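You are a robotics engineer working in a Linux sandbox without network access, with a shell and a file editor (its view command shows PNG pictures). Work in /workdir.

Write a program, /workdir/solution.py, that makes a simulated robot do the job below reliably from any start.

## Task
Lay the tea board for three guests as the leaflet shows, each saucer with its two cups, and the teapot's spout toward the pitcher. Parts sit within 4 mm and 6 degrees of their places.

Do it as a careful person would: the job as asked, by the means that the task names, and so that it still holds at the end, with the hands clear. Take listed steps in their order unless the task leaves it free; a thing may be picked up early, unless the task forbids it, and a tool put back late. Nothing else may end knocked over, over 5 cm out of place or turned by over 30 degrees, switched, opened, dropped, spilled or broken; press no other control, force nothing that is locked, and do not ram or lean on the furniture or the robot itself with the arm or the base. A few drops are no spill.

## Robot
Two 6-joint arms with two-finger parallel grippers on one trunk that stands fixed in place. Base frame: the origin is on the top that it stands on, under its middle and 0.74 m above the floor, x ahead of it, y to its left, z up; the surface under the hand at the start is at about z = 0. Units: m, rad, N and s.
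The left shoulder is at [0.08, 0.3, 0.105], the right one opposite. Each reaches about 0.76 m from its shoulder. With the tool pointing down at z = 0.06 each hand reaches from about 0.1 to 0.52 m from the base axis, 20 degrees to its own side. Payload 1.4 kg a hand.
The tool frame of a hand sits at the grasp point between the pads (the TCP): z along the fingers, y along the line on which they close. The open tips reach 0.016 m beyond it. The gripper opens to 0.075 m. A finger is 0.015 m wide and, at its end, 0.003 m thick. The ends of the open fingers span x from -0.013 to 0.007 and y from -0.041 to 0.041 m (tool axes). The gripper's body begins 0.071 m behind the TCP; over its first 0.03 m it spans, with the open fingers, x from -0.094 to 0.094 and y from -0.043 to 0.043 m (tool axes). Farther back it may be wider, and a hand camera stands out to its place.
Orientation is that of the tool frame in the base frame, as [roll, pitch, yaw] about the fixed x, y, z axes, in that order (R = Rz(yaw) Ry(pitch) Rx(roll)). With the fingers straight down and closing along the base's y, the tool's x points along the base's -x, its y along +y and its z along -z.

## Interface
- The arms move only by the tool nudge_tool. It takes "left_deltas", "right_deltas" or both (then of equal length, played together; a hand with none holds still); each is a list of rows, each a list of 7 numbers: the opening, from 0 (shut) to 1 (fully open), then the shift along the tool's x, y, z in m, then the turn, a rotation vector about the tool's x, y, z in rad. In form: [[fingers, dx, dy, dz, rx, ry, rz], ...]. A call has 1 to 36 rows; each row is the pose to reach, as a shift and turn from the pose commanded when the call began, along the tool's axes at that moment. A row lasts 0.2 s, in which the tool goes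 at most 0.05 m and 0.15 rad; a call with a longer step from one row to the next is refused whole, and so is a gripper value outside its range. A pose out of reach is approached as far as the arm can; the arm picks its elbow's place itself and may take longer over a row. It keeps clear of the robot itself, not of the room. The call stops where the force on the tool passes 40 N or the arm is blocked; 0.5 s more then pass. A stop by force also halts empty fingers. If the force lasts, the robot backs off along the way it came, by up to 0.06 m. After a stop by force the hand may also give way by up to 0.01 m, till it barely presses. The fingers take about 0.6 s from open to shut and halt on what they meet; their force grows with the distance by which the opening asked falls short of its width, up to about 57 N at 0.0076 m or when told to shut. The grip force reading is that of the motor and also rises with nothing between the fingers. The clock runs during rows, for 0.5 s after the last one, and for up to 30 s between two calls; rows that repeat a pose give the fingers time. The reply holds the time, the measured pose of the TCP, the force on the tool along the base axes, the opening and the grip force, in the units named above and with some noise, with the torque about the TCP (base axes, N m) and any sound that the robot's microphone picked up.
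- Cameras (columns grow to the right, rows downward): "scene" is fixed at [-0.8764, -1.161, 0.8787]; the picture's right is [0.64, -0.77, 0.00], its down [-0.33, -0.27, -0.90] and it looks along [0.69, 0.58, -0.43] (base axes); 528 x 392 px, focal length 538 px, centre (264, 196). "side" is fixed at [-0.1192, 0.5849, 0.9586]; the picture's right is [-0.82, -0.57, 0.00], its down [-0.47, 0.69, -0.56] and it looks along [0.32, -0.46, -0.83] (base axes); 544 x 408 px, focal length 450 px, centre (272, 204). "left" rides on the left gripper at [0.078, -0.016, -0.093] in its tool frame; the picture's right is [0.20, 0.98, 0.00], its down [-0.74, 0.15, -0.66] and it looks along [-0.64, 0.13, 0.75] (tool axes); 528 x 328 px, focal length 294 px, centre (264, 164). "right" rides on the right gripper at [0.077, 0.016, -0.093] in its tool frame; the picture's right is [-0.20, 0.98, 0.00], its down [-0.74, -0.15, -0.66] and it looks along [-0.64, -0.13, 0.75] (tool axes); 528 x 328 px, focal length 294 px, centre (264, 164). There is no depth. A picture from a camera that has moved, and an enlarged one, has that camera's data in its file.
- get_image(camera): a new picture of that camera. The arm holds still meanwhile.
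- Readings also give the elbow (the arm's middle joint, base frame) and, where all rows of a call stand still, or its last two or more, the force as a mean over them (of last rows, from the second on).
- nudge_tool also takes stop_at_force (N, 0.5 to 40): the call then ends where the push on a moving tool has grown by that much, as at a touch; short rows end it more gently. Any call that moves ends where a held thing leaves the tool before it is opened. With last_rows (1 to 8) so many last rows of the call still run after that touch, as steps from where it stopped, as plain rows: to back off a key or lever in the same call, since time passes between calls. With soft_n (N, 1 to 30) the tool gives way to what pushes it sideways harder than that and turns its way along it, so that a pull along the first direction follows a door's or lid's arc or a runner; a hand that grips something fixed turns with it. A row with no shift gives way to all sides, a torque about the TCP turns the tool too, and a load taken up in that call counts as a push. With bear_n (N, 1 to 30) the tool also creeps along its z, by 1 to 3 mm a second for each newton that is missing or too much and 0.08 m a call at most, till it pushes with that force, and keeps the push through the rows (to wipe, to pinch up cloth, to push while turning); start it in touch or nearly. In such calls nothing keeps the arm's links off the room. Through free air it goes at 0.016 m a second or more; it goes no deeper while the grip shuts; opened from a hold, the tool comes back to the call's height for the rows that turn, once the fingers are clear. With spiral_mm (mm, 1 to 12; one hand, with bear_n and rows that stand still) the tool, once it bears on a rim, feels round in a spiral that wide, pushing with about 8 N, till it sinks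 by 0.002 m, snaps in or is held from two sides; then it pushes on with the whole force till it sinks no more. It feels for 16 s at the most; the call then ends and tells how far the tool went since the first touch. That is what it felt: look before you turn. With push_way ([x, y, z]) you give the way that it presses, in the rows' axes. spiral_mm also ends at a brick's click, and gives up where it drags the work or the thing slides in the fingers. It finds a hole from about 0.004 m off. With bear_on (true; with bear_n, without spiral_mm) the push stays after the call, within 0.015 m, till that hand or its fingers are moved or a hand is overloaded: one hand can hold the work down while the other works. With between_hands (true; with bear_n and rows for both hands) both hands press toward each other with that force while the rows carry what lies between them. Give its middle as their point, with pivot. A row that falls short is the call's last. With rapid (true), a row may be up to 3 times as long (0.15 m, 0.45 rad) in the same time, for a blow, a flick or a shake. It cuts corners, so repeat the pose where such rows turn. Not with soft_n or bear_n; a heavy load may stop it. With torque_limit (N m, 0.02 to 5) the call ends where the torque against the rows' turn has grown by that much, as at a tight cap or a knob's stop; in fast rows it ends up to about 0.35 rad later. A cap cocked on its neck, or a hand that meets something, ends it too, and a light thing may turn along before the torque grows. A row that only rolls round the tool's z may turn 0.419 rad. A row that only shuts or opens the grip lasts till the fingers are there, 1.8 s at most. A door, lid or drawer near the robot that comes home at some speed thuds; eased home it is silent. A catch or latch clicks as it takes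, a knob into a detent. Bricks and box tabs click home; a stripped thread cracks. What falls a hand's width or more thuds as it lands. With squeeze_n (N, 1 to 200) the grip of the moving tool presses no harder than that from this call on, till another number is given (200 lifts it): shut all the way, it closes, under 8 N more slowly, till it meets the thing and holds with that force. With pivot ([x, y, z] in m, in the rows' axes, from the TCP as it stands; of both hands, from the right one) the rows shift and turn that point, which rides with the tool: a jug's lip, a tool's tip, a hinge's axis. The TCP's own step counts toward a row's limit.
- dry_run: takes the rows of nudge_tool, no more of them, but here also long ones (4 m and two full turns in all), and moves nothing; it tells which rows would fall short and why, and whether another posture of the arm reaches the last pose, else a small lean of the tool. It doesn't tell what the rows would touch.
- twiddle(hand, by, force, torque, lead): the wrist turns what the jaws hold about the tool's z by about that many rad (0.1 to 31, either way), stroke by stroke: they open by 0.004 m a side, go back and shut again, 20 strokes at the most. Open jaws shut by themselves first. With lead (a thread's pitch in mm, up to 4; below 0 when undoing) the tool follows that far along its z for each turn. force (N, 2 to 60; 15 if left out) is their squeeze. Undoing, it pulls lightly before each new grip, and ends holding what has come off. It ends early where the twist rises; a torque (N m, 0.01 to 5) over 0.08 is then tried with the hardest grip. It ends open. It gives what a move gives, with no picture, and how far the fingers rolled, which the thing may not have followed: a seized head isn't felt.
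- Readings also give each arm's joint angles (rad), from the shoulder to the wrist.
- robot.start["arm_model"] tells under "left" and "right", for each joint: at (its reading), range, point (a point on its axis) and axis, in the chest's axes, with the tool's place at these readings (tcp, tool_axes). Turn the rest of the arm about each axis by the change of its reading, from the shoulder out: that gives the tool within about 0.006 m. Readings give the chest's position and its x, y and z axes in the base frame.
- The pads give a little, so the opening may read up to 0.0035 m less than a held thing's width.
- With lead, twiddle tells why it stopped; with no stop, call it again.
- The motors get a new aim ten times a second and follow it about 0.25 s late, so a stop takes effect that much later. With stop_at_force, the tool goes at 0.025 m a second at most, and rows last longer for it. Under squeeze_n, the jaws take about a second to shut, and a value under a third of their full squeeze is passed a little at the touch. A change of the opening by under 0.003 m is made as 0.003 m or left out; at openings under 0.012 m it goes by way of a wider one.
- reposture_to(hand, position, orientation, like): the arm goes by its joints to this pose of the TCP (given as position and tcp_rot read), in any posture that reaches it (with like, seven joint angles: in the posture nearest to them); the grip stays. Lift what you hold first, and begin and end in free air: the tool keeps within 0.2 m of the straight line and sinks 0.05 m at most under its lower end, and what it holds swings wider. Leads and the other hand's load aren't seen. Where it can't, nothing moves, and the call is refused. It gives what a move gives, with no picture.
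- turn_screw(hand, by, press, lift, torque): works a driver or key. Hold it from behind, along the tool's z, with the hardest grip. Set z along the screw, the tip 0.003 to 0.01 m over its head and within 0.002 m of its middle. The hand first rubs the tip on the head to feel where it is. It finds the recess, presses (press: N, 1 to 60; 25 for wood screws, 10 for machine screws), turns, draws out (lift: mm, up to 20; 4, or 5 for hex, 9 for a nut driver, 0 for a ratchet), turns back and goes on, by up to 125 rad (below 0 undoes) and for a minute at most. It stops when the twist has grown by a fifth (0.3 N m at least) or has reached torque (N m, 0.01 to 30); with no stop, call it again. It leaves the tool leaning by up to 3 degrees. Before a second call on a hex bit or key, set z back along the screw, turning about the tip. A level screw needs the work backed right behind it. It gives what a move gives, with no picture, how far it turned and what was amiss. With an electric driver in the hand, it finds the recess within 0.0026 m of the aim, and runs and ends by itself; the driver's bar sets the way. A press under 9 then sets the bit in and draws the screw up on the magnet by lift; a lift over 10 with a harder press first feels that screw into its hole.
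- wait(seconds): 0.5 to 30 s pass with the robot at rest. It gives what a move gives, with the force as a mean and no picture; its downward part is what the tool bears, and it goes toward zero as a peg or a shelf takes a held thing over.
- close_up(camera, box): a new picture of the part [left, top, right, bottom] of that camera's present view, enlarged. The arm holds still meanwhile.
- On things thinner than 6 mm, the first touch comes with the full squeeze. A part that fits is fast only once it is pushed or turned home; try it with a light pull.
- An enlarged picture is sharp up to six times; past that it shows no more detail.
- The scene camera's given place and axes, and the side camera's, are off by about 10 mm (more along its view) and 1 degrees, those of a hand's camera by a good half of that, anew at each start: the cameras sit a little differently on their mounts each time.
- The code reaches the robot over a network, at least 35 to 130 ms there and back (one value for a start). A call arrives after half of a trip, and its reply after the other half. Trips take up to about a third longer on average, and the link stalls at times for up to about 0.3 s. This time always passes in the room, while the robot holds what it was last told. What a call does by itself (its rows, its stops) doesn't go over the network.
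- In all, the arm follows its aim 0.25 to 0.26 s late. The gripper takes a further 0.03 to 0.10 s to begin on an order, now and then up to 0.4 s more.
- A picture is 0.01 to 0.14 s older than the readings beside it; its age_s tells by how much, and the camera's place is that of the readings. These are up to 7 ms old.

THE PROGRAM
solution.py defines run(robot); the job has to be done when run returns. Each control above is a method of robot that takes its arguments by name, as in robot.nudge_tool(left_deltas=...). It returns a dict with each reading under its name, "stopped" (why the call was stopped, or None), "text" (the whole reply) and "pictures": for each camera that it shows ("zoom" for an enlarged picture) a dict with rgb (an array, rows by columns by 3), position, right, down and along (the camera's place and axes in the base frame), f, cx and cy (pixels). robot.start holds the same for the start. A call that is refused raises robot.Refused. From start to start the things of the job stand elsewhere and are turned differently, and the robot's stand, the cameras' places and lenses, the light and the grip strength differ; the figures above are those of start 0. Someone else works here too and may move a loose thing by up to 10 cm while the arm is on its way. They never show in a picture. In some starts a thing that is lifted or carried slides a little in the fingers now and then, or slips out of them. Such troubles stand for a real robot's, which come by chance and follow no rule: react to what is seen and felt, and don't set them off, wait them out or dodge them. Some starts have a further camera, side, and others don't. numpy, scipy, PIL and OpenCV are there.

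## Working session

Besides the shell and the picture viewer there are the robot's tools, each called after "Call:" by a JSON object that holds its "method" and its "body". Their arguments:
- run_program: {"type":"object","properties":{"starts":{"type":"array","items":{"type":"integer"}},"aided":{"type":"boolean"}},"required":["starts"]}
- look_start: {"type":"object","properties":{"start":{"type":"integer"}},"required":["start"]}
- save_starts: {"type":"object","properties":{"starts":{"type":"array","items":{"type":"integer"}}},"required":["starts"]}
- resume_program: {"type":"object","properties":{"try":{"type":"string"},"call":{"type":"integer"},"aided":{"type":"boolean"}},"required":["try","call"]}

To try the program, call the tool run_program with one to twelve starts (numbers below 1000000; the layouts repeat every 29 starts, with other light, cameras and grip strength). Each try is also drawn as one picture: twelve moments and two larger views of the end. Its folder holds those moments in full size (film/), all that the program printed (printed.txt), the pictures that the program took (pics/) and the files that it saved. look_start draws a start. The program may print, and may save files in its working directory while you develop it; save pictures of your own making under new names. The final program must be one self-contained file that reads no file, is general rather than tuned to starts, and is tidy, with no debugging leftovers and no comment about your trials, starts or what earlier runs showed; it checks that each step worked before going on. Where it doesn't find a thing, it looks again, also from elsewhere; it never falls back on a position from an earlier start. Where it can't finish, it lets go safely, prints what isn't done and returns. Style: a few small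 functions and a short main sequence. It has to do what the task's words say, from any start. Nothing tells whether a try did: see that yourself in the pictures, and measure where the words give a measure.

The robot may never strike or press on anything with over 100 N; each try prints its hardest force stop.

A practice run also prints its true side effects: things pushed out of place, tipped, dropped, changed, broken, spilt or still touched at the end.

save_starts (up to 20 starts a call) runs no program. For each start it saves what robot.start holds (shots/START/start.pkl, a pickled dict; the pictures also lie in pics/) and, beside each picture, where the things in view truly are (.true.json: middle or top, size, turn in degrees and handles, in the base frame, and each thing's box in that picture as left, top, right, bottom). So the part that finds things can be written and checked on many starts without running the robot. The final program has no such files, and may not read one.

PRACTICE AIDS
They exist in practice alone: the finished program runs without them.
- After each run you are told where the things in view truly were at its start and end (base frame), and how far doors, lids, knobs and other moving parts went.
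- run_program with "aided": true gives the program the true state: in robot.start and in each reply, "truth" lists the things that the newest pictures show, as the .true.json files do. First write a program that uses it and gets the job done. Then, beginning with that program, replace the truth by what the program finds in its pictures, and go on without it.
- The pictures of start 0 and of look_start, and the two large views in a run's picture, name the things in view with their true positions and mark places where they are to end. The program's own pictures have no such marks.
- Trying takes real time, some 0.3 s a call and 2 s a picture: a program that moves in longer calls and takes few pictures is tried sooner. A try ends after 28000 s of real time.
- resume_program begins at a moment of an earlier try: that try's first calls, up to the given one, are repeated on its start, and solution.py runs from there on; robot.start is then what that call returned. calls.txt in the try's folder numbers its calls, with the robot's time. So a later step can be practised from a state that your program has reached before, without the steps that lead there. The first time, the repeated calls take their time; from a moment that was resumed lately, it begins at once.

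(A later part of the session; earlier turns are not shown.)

```bash
cd /workdir/dev; cat src/p9_job.py; cat hooks.py
```

```text
# ---------------------------------------------------------------- the job

AIM_TO_TAKE = np.array([2 * MM, 2 * MM, 2 * MM, 2 * DEG, 2 * DEG, 2 * DEG])
AIM_TO_PUT = np.array([0.9 * MM, 0.9 * MM, 2.5 * MM, 1 * DEG, 1 * DEG, 0.8 * DEG])
TRIES_TO_ENTER = np.array([(0, 0), (0, 0), (1, 1), (-1, -1), (1, -1), (-1, 1)]) * 1.5 * MM


def mirrored(arm, posture):
    return np.array(posture) * [arm.sign, 1, 1, 1, arm.sign, arm.sign]


class Job:
    """The steps of the job. One arm works at a time, while the other is parked."""

    def __init__(self, robot):
        self.robot, self.world = robot, World()
        self.arms = [Arm(robot, self.world.filter, side) for side in ("left", "right")]
        self.board, *self.parts = self.world.things.values()
        self.busy, self.cameras = None, []

    def travel(self, arm, posture):
        """Takes an arm to a posture, with the other one out of its way."""
        if self.busy not in (None, arm):
            self.park()
        self.busy = arm
        arm.follow(*plan_route(self.world, arm, posture))

    def park(self):
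        if self.busy:
            self.travel(self.busy, mirrored(self.busy, PARK))
        self.busy = None

    def look(self, arm, *watched, anew=False, closely=False):
        """Refines what is near by new pictures. Fails if a watched thing, or one on the table, is not there."""
        views = [arm.look()]
        if closely:
            views += [camera.close_up(watched[0].middle, 0.1, self.arms) for camera in self.cameras]
        for thing in self.world.near(arm.pose[:3, 3], watched):
            missed = self.world.track(views, thing, anew and thing in watched) is False
            if missed and thing.held:
                raise Failed(f"the {thing.name} has shifted in the fingers")
            if missed and (thing in watched or thing.parent is None):
                thing.lose()
                self.world.find([thing], views[:1], 0.45)
                if not arm.load or thing in watched:
                    raise Failed(f"the {thing.name} is not where it was")

    def survey(self):
        """Sweeps both cameras over the table and finds the board, the leaflet and the parts."""
        world, views = self.world, []
        for arm in self.arms:
            world.check_fingers(arm)
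            for posture in SCAN:
                arm.follow(mirrored(arm, posture))
                views.append(arm.look())
            arm.opening, arm.camera.table_hue = 1.0, table_hue(views[-len(SCAN):])
        world.find([self.board], views)
        if not self.board.known:
            self.search(self.board)
        world.find_leaflet(views)
        for least in (0.55, 0.25):
            world.find([part for part in self.parts if not part.known], views, least)

    def enlist_cameras(self):
        """Locates the room's cameras by the board. Those that show it well give a second sight of each seat."""
        for name in sorted(self.robot.start["pictures"].keys() & {"scene", "side"}):
            camera = Camera(self.world.filter, self.robot, name, np.r_[0.008, 0.008, 0.02, [0.8 * DEG] * 3])
            views = (camera.close_up(self.board.middle, reach, self.arms) for reach in (0.5, 0.2))
            if all(self.world.refine([view], self.board)[view][1] > 0.55 for view in views):
                self.cameras.append(camera)
        note("cameras", self.cameras)

    def views_of(self, point, sides, distance=0.3):
        """Pictures of a point from several sides, taken as they are asked for."""
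        for arm, posture in lookouts(self.world, self.arms, point, distance)[:sides]:
            self.travel(arm, posture)
            yield arm.look()

    def search(self, thing):
        """Looks for a thing round where it last was, then all over the table."""
        world, views = self.world, []
        aims = [((x, y, 0), 1) for y in np.arange(-0.6, 0.7, 0.2) for x in (0.2, 0.4, 0.6)]
        if thing.seen_at is not None:
            aims.insert(0, (thing.seen_at[:3, 3] * [1, 1, 0], 3))
        for view in (view for aim in aims for view in self.views_of(*aim)):
            views.append(view)
            if self.board.known:
                world.track([view], self.board)
                world.find_on_seat(view, thing)
            if not thing.known:
                world.find([thing], views[-2:], 0.45)
            if thing.known:
                return
        world.find([thing], views)
        if not thing.known:
            raise Failed(f"the {thing.name} is not to be seen")

    def approach(self, arm, thing, pose, gap):
        """Brings the hand to a pose on a thing, and looks at the thing twice on the way."""
        arm.opening = gap / FULL_GAP
        arm.tried.append(thing.pose @ pose)
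        self.travel(arm, arm.joints(standoff(thing.pose @ pose)))
        self.look(arm, thing, anew=True)
        relief = surroundings(self.world, thing) if gap else Relief(self.world.solids(but=thing))
        off = length(step_of(inv(arm.pose) @ standoff(thing.pose @ pose)))
        if off > 0.7 or effort(arm, thing.pose @ pose, gap, thing.way_up, relief) == np.inf:
            raise Failed(f"the {thing.name} has to be taken in another way")
        if off > 0.15:
            arm.glide(standoff(thing.pose @ pose))
        try:
            arm.glide(standoff(thing.pose @ pose, 0.4))
            self.look(arm, thing)
            arm.glide(thing.pose @ pose, 0.3)
            arm.creep(thing.pose @ pose, PINCH, AIM_TO_TAKE, 2)
            note("grasp", arm, thing, pose)
            if np.linalg.norm(arm.miss(thing.pose @ pose, PINCH)[:3]) > 4 * MM:
                raise Failed(f"the fingers can't get at the {thing.name}")
        except Failed:
            arm.withdraw()
            raise

    def take(self, thing, move):
        """Picks a thing up."""
        arm, kind, lift = move.arm, thing.kind, thing.way_up
        self.approach(arm, thing, move.pick, kind.open_gap)
        arm.grip(0, kind.squeeze)
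        if abs(arm.gap - (kind.width - 1) * MM) > 5 * MM:
            arm.grip(kind.open_gap)
            arm.withdraw()
            raise Failed(f"the fingers missed the {thing.name}")
        arm.load = thing
        thing.hold(arm.hand, move.level, move.grip)
        arm.glide(shift(z=lift) @ arm.pose)

    def drag(self, thing):
        """Drags a thing over the table to where it can be taken."""
        arm, press, way = plan_drag(self.world, self.arms, thing)
        self.approach(arm, thing, inv(thing.pose) @ shift(z=6 * MM) @ thing.pose @ press, 0)
        hand = shift(z=-3.5 * MM) @ thing.pose @ press
        arm.glide(hand, 0.2)
        arm.glide(way @ hand, 0.25)
        arm.glide(shift(z=0.02) @ arm.pose)
        thing.local = way @ thing.local
        thing.lose()

    def put(self, arm):
        """Sets the held thing into its seat."""
        thing = arm.load
        rim, drop = thing.kind.depth * MM, thing.kind.drop * MM

        def hand(height, aside=(0, 0)):
            return shift(*aside, height) @ thing.target @ inv(thing.local)

        arm.tried.append(hand(drop))
        self.travel(arm, arm.joints(hand(rim + 0.015)))
        self.look(arm, thing, thing.support, anew=True, closely=True)
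        if effort(arm, hand(drop), thing.kind.free_gap, 0, Relief(self.world.solids(but=thing)), below=-MM) == np.inf:
            raise Failed(f"the {thing.name} has slid too far in the fingers")
        if length(step_of(inv(arm.pose) @ hand(rim + 0.015))) > 1.5:
            self.travel(arm, arm.joints(hand(rim + 0.015)))
        for aside in TRIES_TO_ENTER:
            arm.glide(hand(rim + 0.004, aside))
            self.look(arm, thing, thing.support, closely=True)
            arm.creep(hand(rim + 0.003, aside), thing.local, AIM_TO_PUT, 5)
            note("lower", arm, thing, hand(0))
            if arm.lower(hand(rim - 4.5 * MM, aside), thing.local, wriggle=True):
                for height in (*np.arange(rim - 0.01, drop + 0.003, -0.014), drop - 1 * MM):
                    if not arm.lower(shift(z=-arm.miss(hand(height), thing.local)[2]) @ arm.pose, thing.local):
                        break
            self.look(arm, thing, thing.support, closely=True)
            note("down", arm, thing, hand(drop))
            if thing.fits(1.2, drop):
                return self.let_go(arm, thing.support)
            arm.glide(shift(z=0.004 - arm.miss(hand(rim), thing.local)[2]) @ arm.pose)
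        raise Failed(f"the {thing.name} does not go into its seat")

    def put_aside(self, arm, spot):
        """Sets the held thing down on the table."""
        thing = arm.load
        self.travel(arm, arm.joints(shift(z=0.02) @ spot @ inv(thing.local)))
        with suppress(Failed):
            self.look(arm, thing)
        arm.glide(shift(z=0.005) @ spot @ inv(thing.local))
        arm.glide(shift(z=-1 * MM) @ spot @ inv(thing.local), 0.2)
        self.let_go(arm, None)

    def let_go(self, arm, support):
        """Opens the fingers, draws the hand back and looks at what it has set down."""
        thing, arm.load = arm.load, None
        arm.assume(arm.q)
        thing.release(support)
        arm.grip(thing.kind.free_gap)
        arm.withdraw()
        self.look(arm, thing, anew=True, closely=bool(support))
        note("placed", arm, thing)

    def free_hand(self):
        """Sets down what a failed step has left in the hand, or takes a shut hand up."""
        arm = self.busy
        if arm and arm.load:
            self.put_aside(arm, nearest_spot(self.world, arm))
        elif arm and arm.opening == 0:
            arm.withdraw()
            arm.grip(FULL_GAP)

    def advance(self, part):
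        """Does the next thing that brings a part nearer to its seat."""
        self.free_hand()
        for thing in self.world.things.values():
            if not thing.known:
                self.search(thing)
        if not part.is_seated():
            top = self.world.top_of(part)
            move = plan_move(self.world, self.arms, top, aside=top is not part)
            if move.cost == np.inf:
                return self.drag(top)
            self.take(top, move)
            if move.spot is not None:
                return self.put_aside(move.arm, move.spot)
            self.put(move.arm)
        part.placed = part.is_seated()

    def lay(self, part):
        """Brings a part to its seat, and tries again where a step fails."""
        trouble = "it does not sit right"
        for arm in self.arms:
            arm.tried.clear()
        for _ in range(14):
            try:
                self.advance(part)
            except Failed as failure:
                trouble = failure
                note("trouble", part, trouble)
            if part.placed:
                return
        raise Failed(f"gave up on the {part.name}: {trouble}")

    def inspect(self):
        """Looks over the laid board from several sides. A part is lost if most views show it out of its place."""
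        votes = dict.fromkeys(self.parts, 0)
        for y in (0.09, -0.09):
            for view in self.views_of(moved(self.board.pose, np.array([[0, y, 0.04]]))[0], 3, 0.23):
                self.world.track([view], self.board)
                for part in self.parts:
                    part.placed = False
                    seen = self.world.track([view], part)
                    good = seen and part.is_seated(allowance=1.3)
                    note("vote", part, seen, good)
                    votes[part] += 0 if seen is None else 1 if good else -1
                    if not part.is_seated():
                        part.bed()
                    part.placed = True
        for part in self.parts:
            if votes[part] < 0:
                part.lose()
        note("inspected", self, votes)

    def finish(self):
        """Lets go of anything that is still held, takes the hands clear and tells what is left."""
        with suppress(Failed):
            self.free_hand()
        with suppress(Failed):
            if self.busy and self.busy.load:
                self.busy.glide(shift(z=-0.3) @ self.busy.pose, stop_at_force=12)
                self.let_go(self.busy, None)
        with suppress(Failed):
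            self.park()
        left = [part.name for part in self.parts if not part.placed]
        print("Not in place: " + ", ".join(left) if left else "The tea board is laid.")


def run(robot):
    job = Job(robot)
    try:
        job.survey()
        job.enlist_cameras()
        for _ in range(3):
            for part in job.parts:
                if not part.placed:
                    job.lay(part)
            job.inspect()
            if all(part.placed for part in job.parts):
                break
    except Failed as trouble:
        print("Stopped:", trouble)
    job.finish()


# ---------------------------------------------------------------- development hooks
import pickle, time, traceback
np.set_printoptions(precision=1, suppress=True, linewidth=200)
cv2.setNumThreads(1)
DEV = dict(calls=0, t=0.0, log=None, tracks=[], votes={})


def say(*a):
    if DEV["log"] is None: DEV["log"] = open("log.txt", "w")
    if DEV["tracks"]: print("      see", *DEV["tracks"], file=DEV["log"]); DEV["tracks"].clear()
    if a != ("",): print(f"[{DEV['calls']} {DEV['t']:.0f}s]", *a, flush=True, file=DEV["log"])


def mmdeg(T): return step_of(T) / spread(MM, DEG)
def short(n): return "".join(w[0] for w in n.split()) if " " in n else n
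def tilt_of(G): return round(np.arctan2(-G[2, 0], -G[2, 2]) / DEG)


def note(tag, *a):
    if tag == "track":
        t, seen, counts, options, k, start = a; m, turn, shifts, _ = options[k]
        fmt = lambda m: "/".join(f"{x * 100:.0f}" if c else "-" for x, c in zip(m, counts))
        was = start[1][t.filter.members.index(t)]["local"]
        extra = f"<{'T' if not np.allclose(turn, np.eye(4)) else 'W'}{shifts}:{fmt(options[0][0])}{mmdeg(inv(was) @ t.local)}>" if shifts else ""
        DEV["tracks"].append(f"{'' if seen else '!'}{short(t.name)}:{'/'.join(f'{c:.0f}' for c in counts)}={fmt(m)}{extra}")
    elif tag == "cameras": say("CAMERAS", *[(c.name, mmdeg(inv(c.nominal) @ c.local)) for c in a[0]])
    elif tag == "drag": say("DRAG", a[0].name, a[1][0], a[1][-1][:2, 3] * 1e3 if len(a[1]) > 1 else "")
    elif tag == "inspected":
        say("INSPECT", *[f"{short(t.name)}:{DEV['votes'].get(t)}" for t in a[1]]); DEV["votes"] = {}
        for t, s in a[1].items():
            if s < 0: say("LOST", t.name)
    elif tag == "vote": DEV["votes"][a[0]] = DEV["votes"].get(a[0], "") + ("." if a[1] is None else "+" if a[2] else "x" if a[1] else "!")
    elif tag == "play":
        arm, steps, options, r = a
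        if r["stopped"] or "spiral_mm" in options or "reach" in r["text"]: say("STOP", r["stopped"], "|", [l for l in r["text"].split("\n") if not l.startswith(("left_", "right_", "time", "chest"))][:1])
    elif tag == "plan":
        t, here, there, m = a
        if m.cost == np.inf: return say("PLAN none", t.name, [min(c.min() for c in e.values()) for e in (here, there)], t.pose[:3, 3] * 1e3)
        say("PLAN", t.name, f"{m.cost:.1f}", m.arm.side, "tilt", tilt_of(t.pose @ m.pick), tilt_of((t.target if m.spot is None else m.spot) @ m.grip), "at", t.pose[:3, 3] * 1e3, "" if m.spot is None else ("spot", m.spot[:2, 3] * 1e3))
    elif tag == "route":
        level = max(len(list(a[2](*leg))) for leg in zip(a[1], a[1][1:]))
        if level > 1: say("route tight", level, len(a[1]))
    elif tag == "grasp":
        arm, t, m = a; say("grasp", arm.miss(t.pose @ m, PINCH) / spread(MM, DEG))
    elif tag in ("lower", "down"):
        arm, t, h = a; say("blocked" if tag == "down" and not t.fits(1.2, t.kind.drop * MM) else tag, arm.miss(h, t.local) / spread(MM, DEG), "F", np.array(DEV["last"][arm.side + "_ft_force"]), f"gap {arm.gap * 1e3:.1f}")
    elif tag == "circle": say("   circle", f"{a[1] * 1e3:.1f}", a[2][:3] * 1e3, a[3] / spread(MM, DEG), "F", np.array(DEV["last"][a[0].side + "_ft_force"]))
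    elif tag == "placed":
        arm, t = a; say("PLACED" if t.is_seated() else "PUT" if t.parent else "ASIDE", t.name, mmdeg(inv(t.target) @ t.pose) if t.parent else "")
    elif tag == "trouble": say("TROUBLE", a[0].name, a[1])
    elif tag == "find" and DEV["calls"] > 70: say("find", a[1].name, f"{a[2]:.2f}", a[3], a[4], a[5][:3, 3] * 1e3)


class Recorder:
    def __init__(self, robot):
        self.robot, self.start, self.Refused = robot, robot.start, robot.Refused
        self.file = open("rec.pkl", "wb"); self.dump("start", {}, robot.start)
    def dump(self, name, kw, r):
        light = dict(r, pictures={c: {k: v for k, v in p.items() if k != "rgb"} for c, p in r.get("pictures", {}).items()})
        pickle.dump((name, kw, light), self.file); self.file.flush()
    def __getattr__(self, name):
        def call(**kw):
            if DEV["tracks"]: say("")
            r = getattr(self.robot, name)(**kw); DEV["calls"] += 1; DEV["t"] = r.get("time", DEV["t"])
            if name == "nudge_tool": DEV["last"] = r
            self.dump(name, kw, r)
            if DEV["t"] > 1500: raise TimeoutError("dev limit")
            return r
        return call


def event(*a):
    if "events" not in DEV: DEV["events"] = open("events.pkl", "wb")
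    pickle.dump((DEV["calls"], *a), DEV["events"]); DEV["events"].flush()


def logged(cls, name, describe):
    plain = getattr(cls, name)
    def call(self, *a, **k):
        if not DEV.get("inside"): event(name, *describe(self, *a, **k))
        DEV["inside"] = DEV.get("inside", 0) + 1
        try: return plain(self, *a, **k)
        finally: DEV["inside"] -= 1
    setattr(cls, name, call)


def dump_look(job, arm, first):
    if "looks" not in DEV: DEV["looks"] = open("looks.pkl", "wb")
    for a in job.arms: a.assume(a.q)
    pickle.dump(dict(call=first, last=DEV["calls"], side=arm.side, gap=arm.gap, hand=arm.pose, load=arm.load and arm.load.name, poses={t.name: t.pose for t in job.world.known()},
                     cameras={c.name: c.pose for c in (arm.camera, *job.cameras)}, links={a.side: (a.foot.pose @ a.chain.links, a.hand.pose, a.gap) for a in job.arms}, leaflet=job.world.fixtures[-1][1]), DEV["looks"]); DEV["looks"].flush()


plain_look = Job.look
def dumped_look(job, arm, *a, **k):
    first = DEV["calls"] + 1
    try: return plain_look(job, arm, *a, **k)
    finally: dump_look(job, arm, first)
Job.look = dumped_look
logged(Job, "look", lambda job, arm, *w, **k: (arm.side, [t.name for t in w], k, [t.name for t in job.parts if t.placed]))
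logged(Job, "search", lambda job, t: (t.name,))
logged(Job, "inspect", lambda job: ())
logged(Thing, "hold", lambda t, hand, level, grip: (t.name, t.filter.members.index(hand), level, grip))
logged(Thing, "release", lambda t, support: (t.name, bool(support)))
logged(Thing, "lose", lambda t: (t.name, t.local))
plain_views = Job.views_of
def dumped_views(job, *a):
    for view in plain_views(job, *a):
        first = DEV["calls"]
        try: yield view
        finally: dump_look(job, view.stances[0][0], first)
Job.views_of = dumped_views
plain_run = run
def run(robot):
    t0 = time.time()
    try: plain_run(Recorder(robot))
    except Exception: say(traceback.format_exc()); print("CRASH", traceback.format_exc()[-200:])
    say("END real", round(time.time() - t0), "cpu", round(time.process_time()))
```

```bash
cd /workdir/dev; cat src/p1_math.py src/p4_vision.py src/p5_filter.py
```

```text
"""Lays the tea board for three guests, as the leaflet shows.

The hand cameras find every part by its colour and fit a model of its edges.
One Kalman filter holds the parts' poses and the errors of both arms, so each
picture also calibrates the arm that took it.
"""
from contextlib import suppress
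from dataclasses import dataclass
from functools import cached_property
from itertools import product

import cv2
import numpy as np
from scipy.sparse.csgraph import dijkstra
from scipy.spatial import ConvexHull
from scipy.spatial.transform import Rotation

MM = 0.001
DEG = np.pi / 180
X_AXIS, Y_AXIS, Z_AXIS = range(3)


class Failed(Exception):
    """A step did not work."""


# ---------------------------------------------------------------- poses

def unit(v):
    return v / np.maximum(np.linalg.norm(v, axis=-1, keepdims=True), 1e-12)


def shift(x=0.0, y=0.0, z=0.0):
    T = np.tile(np.eye(4), np.broadcast(x, y, z).shape + (1, 1))
    T[..., 0, 3], T[..., 1, 3], T[..., 2, 3] = x, y, z
    return T


def spin(axis, angle):
    T = np.tile(np.eye(4), np.shape(angle) + (1, 1))
    i, j = (axis + 1) % 3, (axis + 2) % 3
    T[..., i, i] = T[..., j, j] = np.cos(angle)
    T[..., j, i], T[..., i, j] = np.sin(angle), -np.sin(angle)
    return T


def flat(x, y, z=0.0, yaw=0.0):
    return shift(x, y, z) @ spin(Z_AXIS, yaw)


def frame(position, axes):
    T = shift(*position)
    T[:3, :3] = axes
    return T


def pose_of(step):
    """The pose given by a shift and a rotation vector."""
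    return frame(step[:3], Rotation.from_rotvec(step[3:]).as_matrix())


def step_of(T):
    return np.r_[T[:3, 3], Rotation.from_matrix(T[:3, :3]).as_rotvec()]


def inv(T):
    return np.linalg.inv(T)


def moved(T, points):
    """Points (n, 3) carried by one pose or by each of several."""
    return points @ np.swapaxes(T[..., :3, :3], -1, -2) + T[..., None, :3, 3]


def adjoint(T):
    """Turns a small step in the frame T into one in T's parent frame."""
    R = T[:3, :3]
    return np.block([[R, np.cross(T[:3, 3], R.T).T], [np.zeros((3, 3)), R]])


def heading(T):
    return np.arctan2(T[1, 0] - T[0, 1], T[0, 0] + T[1, 1])


def spread(length, angle):
    return np.repeat([length, angle], 3)


def about(T, sigma):
    """The covariance of small steps that have these spreads in the frame T."""
    return adjoint(T) * np.square(sigma) @ adjoint(T).T


# ---------------------------------------------------------------- pictures

def tones(rgb, blur=0.8):
    """Brightness and two hues on a log scale, which shade and colour cast only shift."""
    mix = np.array([[0.33, 0.33, 0.33], [1.2, -1.2, 0], [0.6, 0.6, -1.2]], np.float32)
    return cv2.transform(np.log(cv2.GaussianBlur(rgb.astype(np.float32), (0, 0), blur) + 12), mix)


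TABLE, GREY, YELLOW, RED, GREEN, BLUE, DARK = range(7)


def table_hue(views):
    """The commonest hue in the brighter half of the pictures."""
    samples = [tones(view.rgb)[::4, ::4].reshape(-1, 3) for view in views]
    hues = np.vstack([s[s[:, 0] > np.median(s[:, 0]), 1:] for s in samples])
    counts, red, yellow = np.histogram2d(*hues.T, 200, [(-1, 1)] * 2)
    i, j = np.unravel_index(cv2.GaussianBlur(counts, (0, 0), 2).argmax(), counts.shape)
    return np.array([red[i], yellow[j]])


class View:
    """A camera's picture, and how the arms that may show in it stood. Points are in the camera's frame."""

    def __init__(self, camera, picture, arms=()):
        self.camera, self.stances, self.anchored = camera, [(arm, arm.q, arm.gap) for arm in arms], False
        self.rgb, self.focal = picture["rgb"], picture["f"]
        self.centre = np.array([picture["cx"], picture["cy"]]) - 0.5
        self.size = np.array(self.rgb.shape[1::-1])

    @property
    def room(self):
        """The room's pose in the camera's frame. Puts the arms' models as they stood."""
        for arm, q, _ in self.stances:
            arm.assume(q)
        return inv(self.camera.pose)

    @cached_property
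    def colours(self):
        """Each pixel's colour class, judged against the table's hue."""
        hues = tones(self.rgb, 1.0)[..., 1:] - self.camera.table_hue
        table = hues[np.abs(hues).max(-1) < 0.06]
        red, yellow = np.moveaxis(hues - (np.median(table, 0) if len(table) > 5000 else 0), -1, 0)
        red = red - 0.25 * yellow
        tests = [self.rgb.max(-1) < 14, yellow < -0.45, red < -0.12, red > 0.08, yellow > 0.18, yellow < -0.1]
        return np.select(tests, [DARK, BLUE, GREEN, RED, YELLOW, GREY], TABLE).astype(np.uint8)

    def pixels(self, points):
        return self.centre + self.focal * points[..., :2] / np.maximum(points[..., 2:], 0.01)

    def contains(self, points):
        pixels = self.pixels(points)
        return (points[..., 2] > 0.02) & (pixels > 3).all(-1) & (pixels < self.size - 4).all(-1)

    def silhouette(self, shapes):
        mask = np.zeros(self.rgb.shape[:2], np.uint8)
        for shape, pose in shapes:
            for lump in shape.lumps:
                points = moved(pose, lump)
                if self.contains(points).any():
                    hull = cv2.convexHull(np.round(self.pixels(points[points[:, 2] > 0.01])).astype(np.int32))
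                    cv2.fillConvexPoly(mask, hull, 1)
        return mask > 0

    def edges(self, shape, pose, screens):
        """The shape's edge points and tangents, in its own frame, that no screen (shape, pose) hides."""
        eye = inv(pose)[:3, 3]
        points, tangents = shape.edges(eye)
        seen = moved(pose, points)
        k = np.flatnonzero(self.contains(seen) & (np.abs(np.sum(tangents * unit(eye - points), 1)) < 0.97))
        k = k[one_per_cell(np.c_[self.pixels(seen[k]), seen[k, 2] * 1000], 3.0)]
        k = k[~shape.hides(points[k], eye)]
        k = k[one_per_cell(self.pixels(seen[k]), 3.0)]
        for screen, place in screens:
            back = inv(place)
            k = k[~screen.hides(moved(back, seen[k]), back[:3, 3])]
        return points[k], tangents[k]

    def linearise(self, pose, points, tangents):
        """Pixels, normals across the edges, and how the pixels move with a step of the pose."""
        seen, along = moved(pose, points), tangents @ pose[:3, :3].T
        slope = seen[:, :2] / seen[:, 2:]
        along = along[:, :2] - slope * along[:, 2:]
        by_shift = np.dstack([np.tile(np.eye(2), (len(seen), 1, 1)), -slope]) @ pose[:3, :3]
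        by_shift *= self.focal / seen[:, 2, None, None]
        return self.pixels(seen), unit(along[:, ::-1] * [-1, 1]), np.dstack([by_shift, np.cross(points[:, None], by_shift)])


class Patch:
    """The part of a view round some pixels."""

    def __init__(self, view, pixels, border):
        self.corner = np.maximum(pixels.min(0) - border, 0).astype(int)
        (left, top), (right, bottom) = self.corner, (pixels.max(0) + border).astype(int)
        self.tones = tones(view.rgb[top:bottom, left:right])

    def search(self, pixels, normals, motion, prior):
        """The step within the prior that lays the most edge points on edges, by guided sampling."""
        rng = np.random.default_rng(0)
        some = rng.permutation(len(pixels))[:250]
        root = np.linalg.cholesky(prior)
        motion = (motion[some] @ root).reshape(-1, 6).T
        way = np.round(np.arctan2(normals[some, 1], normals[some, 0]) * 8 / np.pi).astype(int) % 8
        maps, last = self._edge_maps(), np.array(self.tones.shape[1::-1]) - 1
        mean, scatter = np.zeros(6), np.eye(6)
        for width, count in ((7, 1500), (7, 600), (3, 500), (3, 400), (3, 300), (1, 300), (1, 300)):
            tries = np.vstack([mean, mean + rng.standard_normal((count, 6)) @ np.linalg.cholesky(scatter).T])
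            at = pixels[some] - self.corner + 0.5 + (tries @ motion).reshape(count + 1, -1, 2)
            at = np.clip(at, 0, last).astype(int)
            score = 0.3 * maps[width][way, at[..., 1], at[..., 0]].sum(1) - 0.5 * np.sum(tries ** 2, 1)
            best = tries[np.argsort(-score)[:24]]
            mean, scatter = best[:12].mean(0), 1.3 * np.cov(best.T) + 0.08 * scatter
        return root @ mean

    def _edge_maps(self):
        """Edge strength in eight directions, widened by each of three amounts."""
        gx, gy = (cv2.Sobel(self.tones, -1, k, 1 - k, scale=1 / 8) for k in (1, 0))
        xx, xy, yy = (cv2.GaussianBlur(np.einsum("ijk,ijk->ij", a, b), (0, 0), 0.8) for a, b in ((gx, gx), (gx, gy), (gy, gy)))
        c, s = (f(np.arange(8, dtype=np.float32) * np.pi / 8)[:, None, None] for f in (np.cos, np.sin))
        maps = np.sqrt(np.maximum(xx * c * c + 2 * xy * c * s + yy * s * s, 0))
        maps = np.maximum(maps - 1.3 * np.roll(maps, 4, 0), 0)
        maps /= maps + 0.03
        return {w: np.array([cv2.GaussianBlur(cv2.dilate(m, np.ones((w, w))), (0, 0), w / 2) for m in maps])
                for w in (7, 3, 1)}

    def match(self, pixels, normals, width):
        """For each edge point, the offset across it to the likeliest edge, and how clear that is."""
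        across = np.arange(-11, 12) / 2
        profile = 0
        for aside in (-1.3, 0, 1.3):
            at = (pixels - self.corner + aside * normals[:, ::-1] * [-1, 1])[:, None] + across[:, None] * normals[:, None]
            profile += cv2.remap(self.tones, at.astype(np.float32), None, cv2.INTER_CUBIC, borderMode=cv2.BORDER_REPLICATE)
        strength = np.linalg.norm(profile[:, 2:] - profile[:, :-2], axis=-1) / 3
        before, here, after = strength[:, :-2], strength[:, 1:-1], strength[:, 2:]
        merit = ((here >= before) & (here > after)) * (here / (here + 0.05)) ** 2 * np.exp(-(across[2:-2] / width) ** 2 / 2)
        pick = np.arange(len(pixels)), merit.argmax(1)
        before, here, after = before[pick], here[pick], after[pick]
        fine = np.clip((before - after) / np.minimum(before - 2 * here + after, -1e-9), -1, 1) / 4
        return across[2:-2][pick[1]] + fine, (merit[pick] > 0) * np.clip((here - 0.01) / 0.04, 0, 1)


@dataclass
class Fit:
    """A shape fitted to a picture: the step from the expected pose, and what the edges say about it."""
    step: np.ndarray
    info: np.ndarray
    pull: np.ndarray
    doubt: float
    count: int
    hits: float
    surprise: float = 0.0


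def fit_edges(view, shape, pose, prior, screens):
    """Fits the shape near pose; None if too little of it is in view."""
    step = np.zeros(6)
    edges = view.edges(shape, pose, screens)
    if len(edges[0]) < 20:
        return None
    pixels, normals, motion = view.linearise(pose, *edges)
    doubt = np.sqrt(np.einsum("nij,jk,nik->n", motion, prior, motion).mean())
    patch = Patch(view, pixels, 12 + 2.5 * doubt)
    if doubt > 2:
        step = patch.search(pixels, normals, motion, prior)
        edges = view.edges(shape, pose @ pose_of(step), screens)
        if len(edges[0]) < 20:
            return None
    stiffness = np.linalg.inv(prior)
    for width in (2.5, 2, 1.5, 1.2, 1.2):
        pixels, normals, motion = view.linearise(pose @ pose_of(step), *edges)
        rows = np.einsum("ni,nij->nj", normals, motion)
        offset, clear = patch.match(pixels, normals, width)
        weighted = rows.T * clear / (1 + (offset / (0.6 * width)) ** 2)
        info, pull = weighted @ rows, weighted @ (offset + rows @ step)
        step = np.linalg.solve(info + stiffness, pull)
    return Fit(step, info, pull, doubt, len(offset), np.mean(np.minimum(2 * clear, 1) * np.exp(-(offset / 1.2) ** 4)))


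# ---------------------------------------------------------------- estimates

class Filter:
    """A Kalman filter over the small errors of its members' poses."""

    def __init__(self):
        self.members, self.cov = [], np.zeros((0, 0))

    def join(self, member, size):
        self.members.append(member)
        self.cov = np.pad(self.cov, (0, size))
        return slice(len(self.cov) - size, len(self.cov))

    def save(self):
        return self.cov.copy(), [dict(vars(member)) for member in self.members]

    def load(self, state):
        self.cov = state[0].copy()
        for member, saved in zip(self.members, state[1]):
            vars(member).update(saved)

    def reset(self, span, cov):
        self.cov[span], self.cov[:, span] = 0, 0
        self.cov[span, span] = cov

    def replace(self, span, rows):
        """The errors in span become these combinations of all errors."""
        self.cov[span] = rows @ self.cov
        self.cov[:, span] = self.cov @ rows.T

    def update(self, rows, info, pull):
        """Takes in a measurement of rows @ errors, given by its information matrix and vector."""
        link = self.cov @ rows.T
        gain = link @ np.linalg.inv(np.eye(len(rows)) + info @ rows @ link)
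        self.cov -= gain @ info @ link.T
        self.cov = (self.cov + self.cov.T) / 2
        step = gain @ pull
        for member in self.members:
            member.correct(step[member.span])


class Frame:
    """An uncertain pose, fixed to a parent frame or to the room."""

    def __init__(self, filter, local, sigma, parent=None):
        self.filter, self.local, self.sigma, self.parent = filter, local, sigma, parent
        self.span = filter.join(self, len(sigma))
        self.doubt_anew()

    def doubt_anew(self):
        self.filter.reset(self.span, np.diag(self.sigma ** 2))

    def correct(self, step):
        self.local = self.local @ pose_of(step)

    def loosen(self, cov):
        self.filter.cov[self.span, self.span] += cov

    @property
    def pose(self):
        return self.parent.pose @ self.local if self.parent else self.local

    def motion(self):
        """How the filter's errors move this frame in the room."""
        rows = self.parent.motion() if self.parent else np.zeros((6, len(self.filter.cov)))
        rows[:, self.span] = self._own_motion()
        return rows

    def _own_motion(self):
        return adjoint(self.pose)

    def motion_from(self, other):
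        """How the filter's errors move this frame against another, along its own axes."""
        return adjoint(inv(self.pose)) @ (self.motion() - (other.motion() if other else 0))


class Chain(Frame):
    """An arm's tool frame: the joints' readings plus their offsets and their sag under weight."""

    def __init__(self, filter, foot):
        self.errors, self.q = np.zeros(10), np.zeros(6)
        super().__init__(filter, None, np.r_[[2 * DEG] * 6, 0.015, 0.015, 0.04, 0.04], foot)
        self.set(self.q)

    def set(self, q):
        self.q, self.links = q, forward(q + self.slack(q))
        self.local = self.links[6]

    def slack(self, q):
        return self._by_error(q) @ self.errors

    @staticmethod
    def _by_error(q):
        links = forward(q)
        weight = links[..., 6:, :3, :] @ [-0.04, 0, -0.1, 1]
        axes = links[..., [1, 2, 3, 4], :, :] @ np.eye(4)[[axis for _, axis in JOINTS[1:5]], :, None]
        levers = np.cross(weight - links[..., 1:5, :3, 3], axes[..., :3, 0])[..., None, :, 2]
        return np.concatenate([np.eye(6) + 0 * levers[..., :1], np.eye(6)[:, 1:5] * levers], -1)

    def correct(self, step):
        self.errors = self.errors + step
        self.set(self.q)

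    def _own_motion(self):
        links = self.parent.pose @ self.links
        axes = np.array([link[:3, axis] for link, (_, axis) in zip(links, JOINTS)])
        return np.c_[np.cross(links[:6, :3, 3], axes), axes].T @ self._by_error(self.q)


def camera_pose(picture):
    axes = Rotation.from_matrix(np.transpose([picture["right"], picture["down"], picture["along"]]))
    return frame(picture["position"], axes.as_matrix())


class Camera(Frame):
    """A camera that is fixed in the room, or to a hand that reads as given."""

    def __init__(self, filter, robot, name, sigma, hand=None, reading=np.eye(4)):
        self.robot, self.name, self.table_hue = robot, name, None
        self.first = robot.start["pictures"][name]
        self.nominal = inv(reading) @ camera_pose(self.first)
        super().__init__(filter, self.nominal, sigma, hand)

    def close_up(self, point, reach, arms):
        """An enlarged picture of what lies within reach of a point."""
        whole = View(self, self.first)
        seen = moved(whole.room, point[None])[0]
        half = np.maximum(whole.focal * reach / seen[2], whole.size[1] / 12)
        corners = np.clip(whole.pixels(seen), half, whole.size - half) + [[-half], [half]]
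        reply = self.robot.close_up(camera=self.name, box=np.clip(corners, 0, whole.size).ravel().tolist())
        self.loosen(np.diag(spread(0.2 * MM, 0) ** 2))
        return View(self, reply["pictures"]["zoom"], arms)
```

```bash
cd /workdir/dev; cat src/p2_shapes.py src/p2b_models.py src/p3_kin.py
```

```text
# ---------------------------------------------------------------- shapes (sizes given in mm)

class Sweep:
    """A profile of (offset, z) points swept round a rectangle of half sides `core`."""

    def __init__(self, profile, core=(0, 0), at=(0, 0), cut=False, lip=None):
        self.profile, self.core, self.at = (np.array(v, float) * MM for v in (profile, core, (*at, 0)))
        self.cut, self.lip = cut, lip
        sides = np.diff(self.profile, axis=0)
        normals = np.vstack([[0, -1], unit(sides[:, ::-1] * [1, -1]), [0, 1]])
        sharp = np.sum(normals[1:] * normals[:-1], 1) < 0.83
        blend = unit(normals[1:] + normals[:-1])
        section = [[*self.profile[0], 0, -1]]
        for k, side in enumerate(sides):
            ends = [[*self.profile[j], *(normals[k + 1] if sharp[j] else blend[j])] for j in (k, k + 1)]
            section += list(np.linspace(*ends, int(np.linalg.norm(side) / (2 * MM)) + 2))
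        section = np.array(section + [[*self.profile[-1], 0, 1]])
        self.grid, outward = self._sweep(section[:, :2])
        self.normals = np.dstack([outward * section[:, 2:3], 0 * outward[..., :1] + section[:, 3:]])
        rings = self._sweep(self.profile[sharp])[0]
        self.creases = rings.reshape(-1, 3), unit(np.roll(rings, 1, 0) - np.roll(rings, -1, 0)).reshape(-1, 3)
        self.lumps = [self.grid.reshape(-1, 3)]

    def _sweep(self, section):
        corners = self.core * [(1, 1), (-1, 1), (-1, -1), (1, -1), (1, 1)]
        ring = []
        for k in range(4):
            arc = np.linspace(k, k + 1, 16, endpoint=False) * np.pi / 2
            count = int(self.core[k % 2] / MM)
            ring += [(*corners[k], angle) for angle in arc]
            ring += [(*p, (k + 1) * np.pi / 2) for p in np.linspace(corners[k], corners[k + 1], count, endpoint=False)]
        ring = np.array(ring)[:, None]
        outward = np.dstack([np.cos(ring[..., 2]), np.sin(ring[..., 2])])
        points = np.dstack([ring[..., :2] + outward * section[:, :1], 0 * ring[..., :1] + section[:, 1:]])
        points[..., :2] += outward * self._bulge(points)[..., None]
        return points + self.at, outward

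    def _bulge(self, X):
        """How far a pouring lip (reach, half angle, height where it begins) stands out toward +x."""
        if self.lip is None:
            return np.zeros(X.shape[:-1])
        reach, angle, foot = self.lip
        around = np.exp(-(np.arctan2(X[..., 1], X[..., 0]) / angle) ** 2)
        up = np.clip((X[..., 2] - foot * MM) / (self.profile[:, 1].max() - foot * MM), 0, 1.1)
        return reach * MM * around * up ** 2

    @cached_property
    def _table(self):
        """Signed distances to the profile on a fine grid: its corner, its cell size and the values."""
        cell = 0.2 * MM
        corner = np.array([-3 * MM, self.profile[:, 1].min() - 3 * MM])
        closed = np.vstack([[-4 * MM, self.profile[0, 1]], self.profile, [-4 * MM, self.profile[-1, 1]]])
        outline = (closed - corner) / cell
        solid = np.zeros(outline.max(0).astype(int)[::-1] + 16, np.uint8)
        cv2.fillPoly(solid, [np.round(outline * 16).astype(np.int32)], 1, shift=4)
        outside, inside = (cv2.distanceTransform(m, cv2.DIST_L2, 5) for m in (1 - solid, solid))
        return corner, cell, (outside - np.maximum(inside - 1, 0)) * cell

    def distance(self, X):
        corner, cell, table = self._table
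        X = X - self.at
        x, y = np.abs(X[..., 0]) - self.core[0], np.abs(X[..., 1]) - self.core[1]
        offset = np.hypot(np.maximum(x, 0), np.maximum(y, 0)) - self._bulge(X)
        u, v = (offset - corner[0]) / cell, (X[..., 2] - corner[1]) / cell
        col, row = np.clip(u, 0, table.shape[1] - 1), np.clip(v, 0, table.shape[0] - 1)
        return table[(row + 0.5).astype(int), (col + 0.5).astype(int)] + np.hypot(u - col, v - row) * cell


class Tube:
    """A bent round bar through (x, z, radius) points."""
    cut = False
    creases = np.zeros((0, 3)), np.zeros((0, 3))

    def __init__(self, path):
        self.path = np.array(path, float) * MM
        fine = np.vstack([np.linspace(a, b, 6, endpoint=False) for a, b in zip(self.path, self.path[1:])]
                         + [self.path[-1]])
        dx, dz = unit(np.gradient(fine[:, :2], axis=0)).T
        angle = np.linspace(0, 2 * np.pi, 16, endpoint=False)[:, None]
        self.normals = np.dstack([-dz * np.cos(angle), np.sin(angle) + 0 * dx, dx * np.cos(angle)])
        self.grid = np.c_[fine[:, 0], 0 * dx, fine[:, 1]] + self.normals * fine[:, 2:]
        self.lumps = [self.grid[:, k:k + 7].reshape(-1, 3) for k in range(0, len(fine) - 1, 6)]

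    def distance(self, X):
        gaps = []
        for start, step in zip(self.path, np.diff(self.path, axis=0)):
            x, z = X[..., 0] - start[0], X[..., 2] - start[1]
            t = np.clip((x * step[0] + z * step[1]) / (step[:2] @ step[:2]), 0, 1)
            axis = np.sqrt((x - t * step[0]) ** 2 + X[..., 1] ** 2 + (z - t * step[1]) ** 2)
            gaps.append(axis - start[2] - t * step[2])
        return np.min(gaps, 0)


class Bar:
    """A solid through rectangular sections (z, x0, x1, y0, y1)."""
    grid = None

    def __init__(self, sections, cut=False):
        self.sections, self.cut = np.array(sections, float) * MM, cut
        corners = np.stack([self.sections[:, [i, j, 0]] for i, j in ((1, 3), (2, 3), (2, 4), (1, 4))])
        along = unit(np.diff(corners, axis=1))
        sharp = np.r_[True, np.sum(along[:, 1:] * along[:, :-1], -1).min(0) < 0.8, True]
        ends = [pair for line in corners for pair in zip(line, line[1:])]
        ends += [pair for k in range(4) for pair in zip(corners[k - 1, sharp], corners[k, sharp])]
        lines = [np.linspace(a, b, int(np.linalg.norm(b - a) / (1.5 * MM)) + 2) for a, b in ends]
        self.creases = np.vstack(lines), np.vstack([unit(np.gradient(line, axis=0)) for line in lines])
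        self.lumps = [self.creases[0]]

    def distance(self, X):
        x, y, z = np.moveaxis(X, -1, 0)
        heights = self.sections[:, 0]
        x0, x1, y0, y1 = (np.interp(z, heights, side) for side in self.sections.T[1:])
        beyond = np.maximum([x0 - x, y0 - y, heights[0] - z], [x - x1, y - y1, z - heights[-1]])
        return np.linalg.norm(np.maximum(beyond, 0), axis=0) + np.minimum(beyond.max(0), 0)


class Shape:
    """Solids joined, and cut out, in the order given."""

    def __init__(self, *solids):
        self.solids = solids
        lumps = [lump for solid in solids if not solid.cut for lump in solid.lumps]
        self.lumps = [lump[ConvexHull(lump).vertices] for lump in lumps]
        self.clouds = [np.vstack([thinned(lump, 3 * MM), hull]) for lump, hull in zip(lumps, self.lumps)]
        points = np.vstack(lumps)
        self.low, self.high = points.min(0), points.max(0)
        self.middle, self.radius = (self.low + self.high) / 2, np.linalg.norm(self.high - self.low) / 2
        self.skin, self.foot = thinned(points, 7 * MM), np.abs(points[points[:, 2] < self.low[2] + MM, :2]).max(0)
        self.creases = self._on_surface(*(np.vstack(c) for c in zip(*(solid.creases for solid in solids))))

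    def distance(self, X):
        gap = np.inf
        for solid in self.solids:
            gap = np.maximum(gap, -solid.distance(X)) if solid.cut else np.minimum(gap, solid.distance(X))
        return gap

    def _on_surface(self, points, tangents):
        keep = np.abs(self.distance(points)) < 0.4 * MM
        return points[keep], tangents[keep]

    def edges(self, eye):
        """Points and tangents of the creases and of the outline that is seen from eye."""
        found = [self.creases]
        for solid in self.solids:
            if solid.grid is None:
                continue
            both = np.dstack([solid.grid, solid.normals])
            facing = np.sum((eye - solid.grid) * solid.normals, -1)
            for a, b in ((np.s_[1:], np.s_[:-1]), (np.s_[:, 1:], np.s_[:, :-1]), (0, -1)):
                turns = facing[a] * facing[b] < 0
                share = facing[a][turns] / (facing[a] - facing[b])[turns]
                point, normal = np.hsplit(both[a][turns] + share[:, None] * (both[b] - both[a])[turns], 2)
                found.append((point, unit(np.cross(normal, eye - point))))
        outline = [np.vstack(c) for c in zip(*found[1:])]
        found = [self.creases, self._on_surface(*outline)] if outline else found
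        return tuple(np.vstack(c) for c in zip(*found))

    def hides(self, points, eye):
        """Which of the points lie behind this shape as seen from eye."""
        rays = unit(eye - points) + 1e-9
        a, b = (self.low - 2 * MM - points) / rays, (self.high + 2 * MM - points) / rays
        t = np.maximum(np.minimum(a, b).max(1), 0)
        end = np.minimum(np.maximum(a, b).min(1), np.linalg.norm(eye - points, axis=1))
        hidden, stride = np.zeros(len(points), bool), np.arange(6) * 0.8 * MM
        k = np.flatnonzero(t < end)
        while len(k):
            gap = self.distance(points[k, None] + (t[k, None] + stride)[..., None] * rays[k, None])
            hidden[k] = gap.min(1) < -0.4 * MM
            t[k] += stride[-1] + np.maximum(gap[:, -1], stride[1])
            k = k[~hidden[k] & (t[k] < end[k])]
        return hidden


def one_per_cell(points, cell):
    keys = np.floor(points / cell).astype(np.int64) @ 4096 ** np.arange(points.shape[1])
    return np.unique(keys, return_index=True)[1]


def thinned(points, cell):
    return points[one_per_cell(points, cell)]


def box(low, high):
    return Shape(Bar([(z, low[0], high[0], low[1], high[1]) for z in (low[2], high[2])]))


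def crust(low, high, step=14):
    """Points all over the faces of a box."""
    sides = [np.linspace(a, b, int((b - a) / step) + 2) for a, b in zip(low, high)]
    points = np.stack(np.meshgrid(*sides), -1).reshape(-1, 3)
    return points[((points == low) | (points == high)).any(1)] * MM


def slab(half_x, half_y, profile, **options):
    """A rectangle whose corners are rounded by the largest offset in its profile."""
    radius = max(offset for offset, _ in profile)
    return Sweep(profile, (half_x - radius, half_y - radius), **options)


def pocket(at, half_x, half_y, radius, floor, top, bevel):
    profile = [(radius, floor), (radius, top - bevel), (radius + bevel, top), (radius + bevel, top + 1)]
    return Sweep(profile, (half_x - radius, half_y - radius), at, cut=True)


def well(at, radius, floor, top, bevel):
    return pocket(at, radius, radius, radius, floor, top, bevel)


def peg(sections, x=0.0, cut=False):
    """A square bar through (z, half side) sections."""
    return Bar([(z, x - half, x + half, -half, half) for z, half in sections], cut)


def board_shape():
    saucers = [pocket((-60, y), 25.8, 49.8, 17.8, 20.5, 25, 1.5) for y in (-113, 0, 113)]
    return Shape(slab(100, 180, [(17, 0), (17, 23), (15, 25)]), *saucers, well((42, -118), 24, 20, 25, 1.5),
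                 pocket((42, 25), 29.8, 62.8, 11.6, 8, 25, 1.5), pocket((42, 140), 33.7, 15.7, 6, 14, 25, 1.5))


def grate_shape():
    slots = [Bar([(z, x - 1.7, x + 1.7, -17.6, 17.6) for z in (-1, 17.7)], cut=True)
             for x in (-51, -42, -33, 33, 42, 51)]
    return Shape(slab(62.1, 29.1, [(6.3, 0), (7.4, 1.2), (7.4, 6.2), (10.9, 6.2), (10.9, 16.6), (10, 17.5)]),
                 well((0, 0), 22.7, 13, 17.5, 0.8), *slots)


def teapot_shape():
    body = [(20.6, 0), (21.6, 1), (21.6, 5.7), (28.6, 9), (36, 19), (37.4, 29), (35.6, 38), (31.1, 46), (26, 50.8),
            (26, 60.8), (21.8, 60.8), (21.8, 51), (30, 38), (30, 22), (18, 8)]
    handle = [(-31, 43), (-48.5, 51.5), (-60.4, 42.8), (-60.9, 33.4), (-55.2, 23.3), (-45.9, 19.2), (-33, 16.7)]
    spout = [(34, 23.8, 7.8), (48.1, 30.2, 6.3), (54.2, 43.6, 5), (64.3, 56.2, 3.6)]
    return Shape(Sweep(body), Tube([(x, z, 3.6) for x, z in handle]), Tube(spout))


def scoop_shape():
    outline = [(84.4, 6.3, 4.9), (98, 11.1, 4.8), (127.6, 11.2, 0.8), (138, 6, -6)]
    walls = [Bar([(z, -6, top, *sorted((side * y, side * (y - 2.3)))) for z, y, top in outline[:3]])
             for side in (-1, 1)]
    return Shape(peg(HANDLE), Bar([(z, -6, -2.2, -y, y) for z, y, _ in outline]), *walls)


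def finger_shape(side, extra=0.0):
    sections = [(-58, -72, 6.8, 2.8, 24.5), (-38, -49.3, 6.8, 1.8, 17.1), (-18, -32, 6.6, 0.7, 8.5),
                (2, -14.7, 6.3, -0.3, 4.1), (13.9 + extra, -4.7, 6, 0, 2.6)]
    return Shape(Bar([(z, x0 - extra, x1 + extra, *sorted((side * (y0 - extra), side * (y1 + extra))))
                      for z, x0, x1, y0, y1 in sections]))


HANDLE = [(0, 4), (2, 6), (84.3, 6)]
SHAPES = {
    "board": board_shape(),
    "pan": Shape(slab(62, 29, [(10.7, 0), (10.7, 29.4), (7.9, 29.4), (7.9, 3.4)])),
    "grate": grate_shape(),
    "teapot": teapot_shape(),
    "infuser": Shape(Sweep([(19.3, 0), (21.3, 2.5), (21.3, 38), (26, 38), (26, 46.9), (24.9, 48), (17.9, 48),
                            (17.9, 2)])),
    "lid": Shape(Sweep([(15, 0), (17.3, 2.2), (17.3, 7), (26, 7), (26, 10.2), (16.8, 14.9), (6.4, 17.4), (7.1, 20),
                        (7.1, 29.6), (4, 32)])),
    "pitcher": Shape(Sweep([(23.1, 0), (23.1, 6.1), (26.9, 13), (28.4, 20), (28.6, 65.8), (25.2, 65.8), (25, 22),
                            (19.6, 8.5)], lip=(5.8, 0.31, 45))),
    "strainer": Shape(Sweep([(22.4, 0), (23.8, 1.2), (23.8, 7), (28.9, 7), (28.9, 19), (26.2, 19), (17.1, 3.3)])),
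    "block": Shape(slab(33, 15, [(5.5, 0), (5.5, 49), (4.5, 50)]),
                   *(peg([(10, 6.4), (48.4, 6.4), (50, 8), (51, 8)], x, cut=True) for x in (-18, 18))),
    "scoop": scoop_shape(),
    "brush": Shape(peg(HANDLE), Sweep([(5.2, 84), (5.2, 96), (5.7, 110), (4, 121), (0.8, 130)])),
    "saucer": Shape(slab(49.1, 25.1, [(17.1, 0), (17.1, 12.6), (15.6, 14.1)]),
                    well((-27, 0), 12, 9.2, 14.1, 1.1), well((22, 0), 15, 9.2, 14.1, 1.1)),
    "aroma cup": Shape(Sweep([(11.3, 0), (11.3, 5.6), (15.4, 13.4), (15.8, 49), (14.8, 50), (13.1, 50), (13, 18),
                              (9, 9)])),
    "tasting cup": Shape(Sweep([(14.4, 0), (14.4, 6.4), (21.7, 13.8), (23, 20), (23.5, 29.5), (20.8, 29.5), (17, 14),
                                (11.7, 7)])),
}
TINTED = {"brush": Shape(peg([(0, 6), (96, 6)]))}
FINGERS = {side: finger_shape(side) for side in (-1, 1)}
FINGER_SCREENS = {side: finger_shape(side, extra=1.5) for side in (-1, 1)}
FINGER_BODIES = {side: np.vstack([shape.clouds[0] + [0, 0, 1.8 * MM], shape.skin]) for side, shape in FINGERS.items()}
PALM = box((-94, -62, -90), (10, 62, -56))
LINK_SCREENS = {1: box((-40, -45, -40), (40, 45, 300)), 2: box((-30, -40, -20), (280, 40, 100)),
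                3: box((-40, -40, -40), (115, 40, 80)), 6: box((-82, -38, -205), (-6, 38, -90))}
HAND_BODY = np.vstack([crust((-94, -45, -101), (8, 45, -68)), crust((-80, -35, -205), (-8, 35, -95), 20),
                       crust((-8, -22, -150), (80, 22, -115), 20)])
FOREARM_BODY = crust((-30, -35, 20), (280, 35, 95), 35)
CAMERA_BODY = crust((-14, -11, -25), (14, 11, 2), 8)
LEAFLET = Shape(Bar([(0, -3, 150, -215, 215), (280, 115, 150, -215, 215)]))
FOOT = Shape(slab(36, 100, [(2, 0), (2, 4)]), Sweep([(45, 0), (45, 150)]))
POLE = Shape(Sweep([(50, 0), (50, 40)], at=(-5, 0)), Tube([(-5, 30, 32), (-5, 80, 32), (-60, 400, 32)]))
PARKED_ARM = Shape(Sweep([(65, -9), (65, 500)], core=(170, 0), at=(165, 0)))


# ---------------------------------------------------------------- kinematics

UPPER_ARM, FOREARM, WRIST = 0.264, (0.245, 0.06), 0.074
SHOULDER = (0.02, 0.105)
JOINTS = [(shift(z=SHOULDER[1]), Z_AXIS), (shift(SHOULDER[0]), Y_AXIS), (shift(z=UPPER_ARM), Y_AXIS),
          (shift(FOREARM[0], 0, FOREARM[1]), Y_AXIS), (shift(WRIST), Z_AXIS), (shift(), X_AXIS)]
TOOL = shift(0.1663, 0, -0.044) @ spin(Y_AXIS, np.pi / 2)
LIMITS = np.array([[-2.5, -1.5, -1.08, -1.53, -1.5, -2.05], [2.5, 2.05, 1.48, 1.53, 1.5, 2.05]])


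def forward(q):
    """The frames of the six links and of the tool, from the arm's foot."""
    T, frames = np.eye(4), []
    for k, (offset, axis) in enumerate(JOINTS):
        T = T @ offset @ spin(axis, q[..., k])
        frames.append(T)
    return np.stack(frames + [T @ TOOL], -3)


def inverse(T):
    """Joint angles for tool poses T; out of reach, the arm is stretched toward them."""
    T = T @ inv(TOOL)
    swing = np.arctan2(T[..., 1, 3], T[..., 0, 3])
    T = spin(Z_AXIS, -swing) @ T
    side = np.arcsin(np.clip(T[..., 1, 0], -1, 1))
    pitch = (np.arctan2(-T[..., 2, 0], T[..., 0, 0]) + np.pi / 2) % (2 * np.pi) - np.pi / 2
    roll = np.arctan2(-T[..., 1, 2], T[..., 1, 1])
    out = T[..., 0, 3] - SHOULDER[0] - WRIST * np.cos(pitch)
    up = T[..., 2, 3] - SHOULDER[1] + WRIST * np.sin(pitch)
    forearm = np.hypot(*FOREARM)
    cos_bend = (out ** 2 + up ** 2 - UPPER_ARM ** 2 - forearm ** 2) / (2 * UPPER_ARM * forearm)
    bend = np.arccos(np.clip(cos_bend, -1, 1))
    shoulder = np.arctan2(out, up) - np.arctan2(forearm * np.sin(bend), UPPER_ARM + forearm * np.cos(bend))
    elbow = bend - np.arctan2(*FOREARM)
    return np.stack([swing, shoulder, elbow, pitch - shoulder - elbow, side, roll], -1)


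def leeway(q):
    """How far the joints are from their limits."""
    return np.minimum(q - LIMITS[0], LIMITS[1] - q).min(-1)
```

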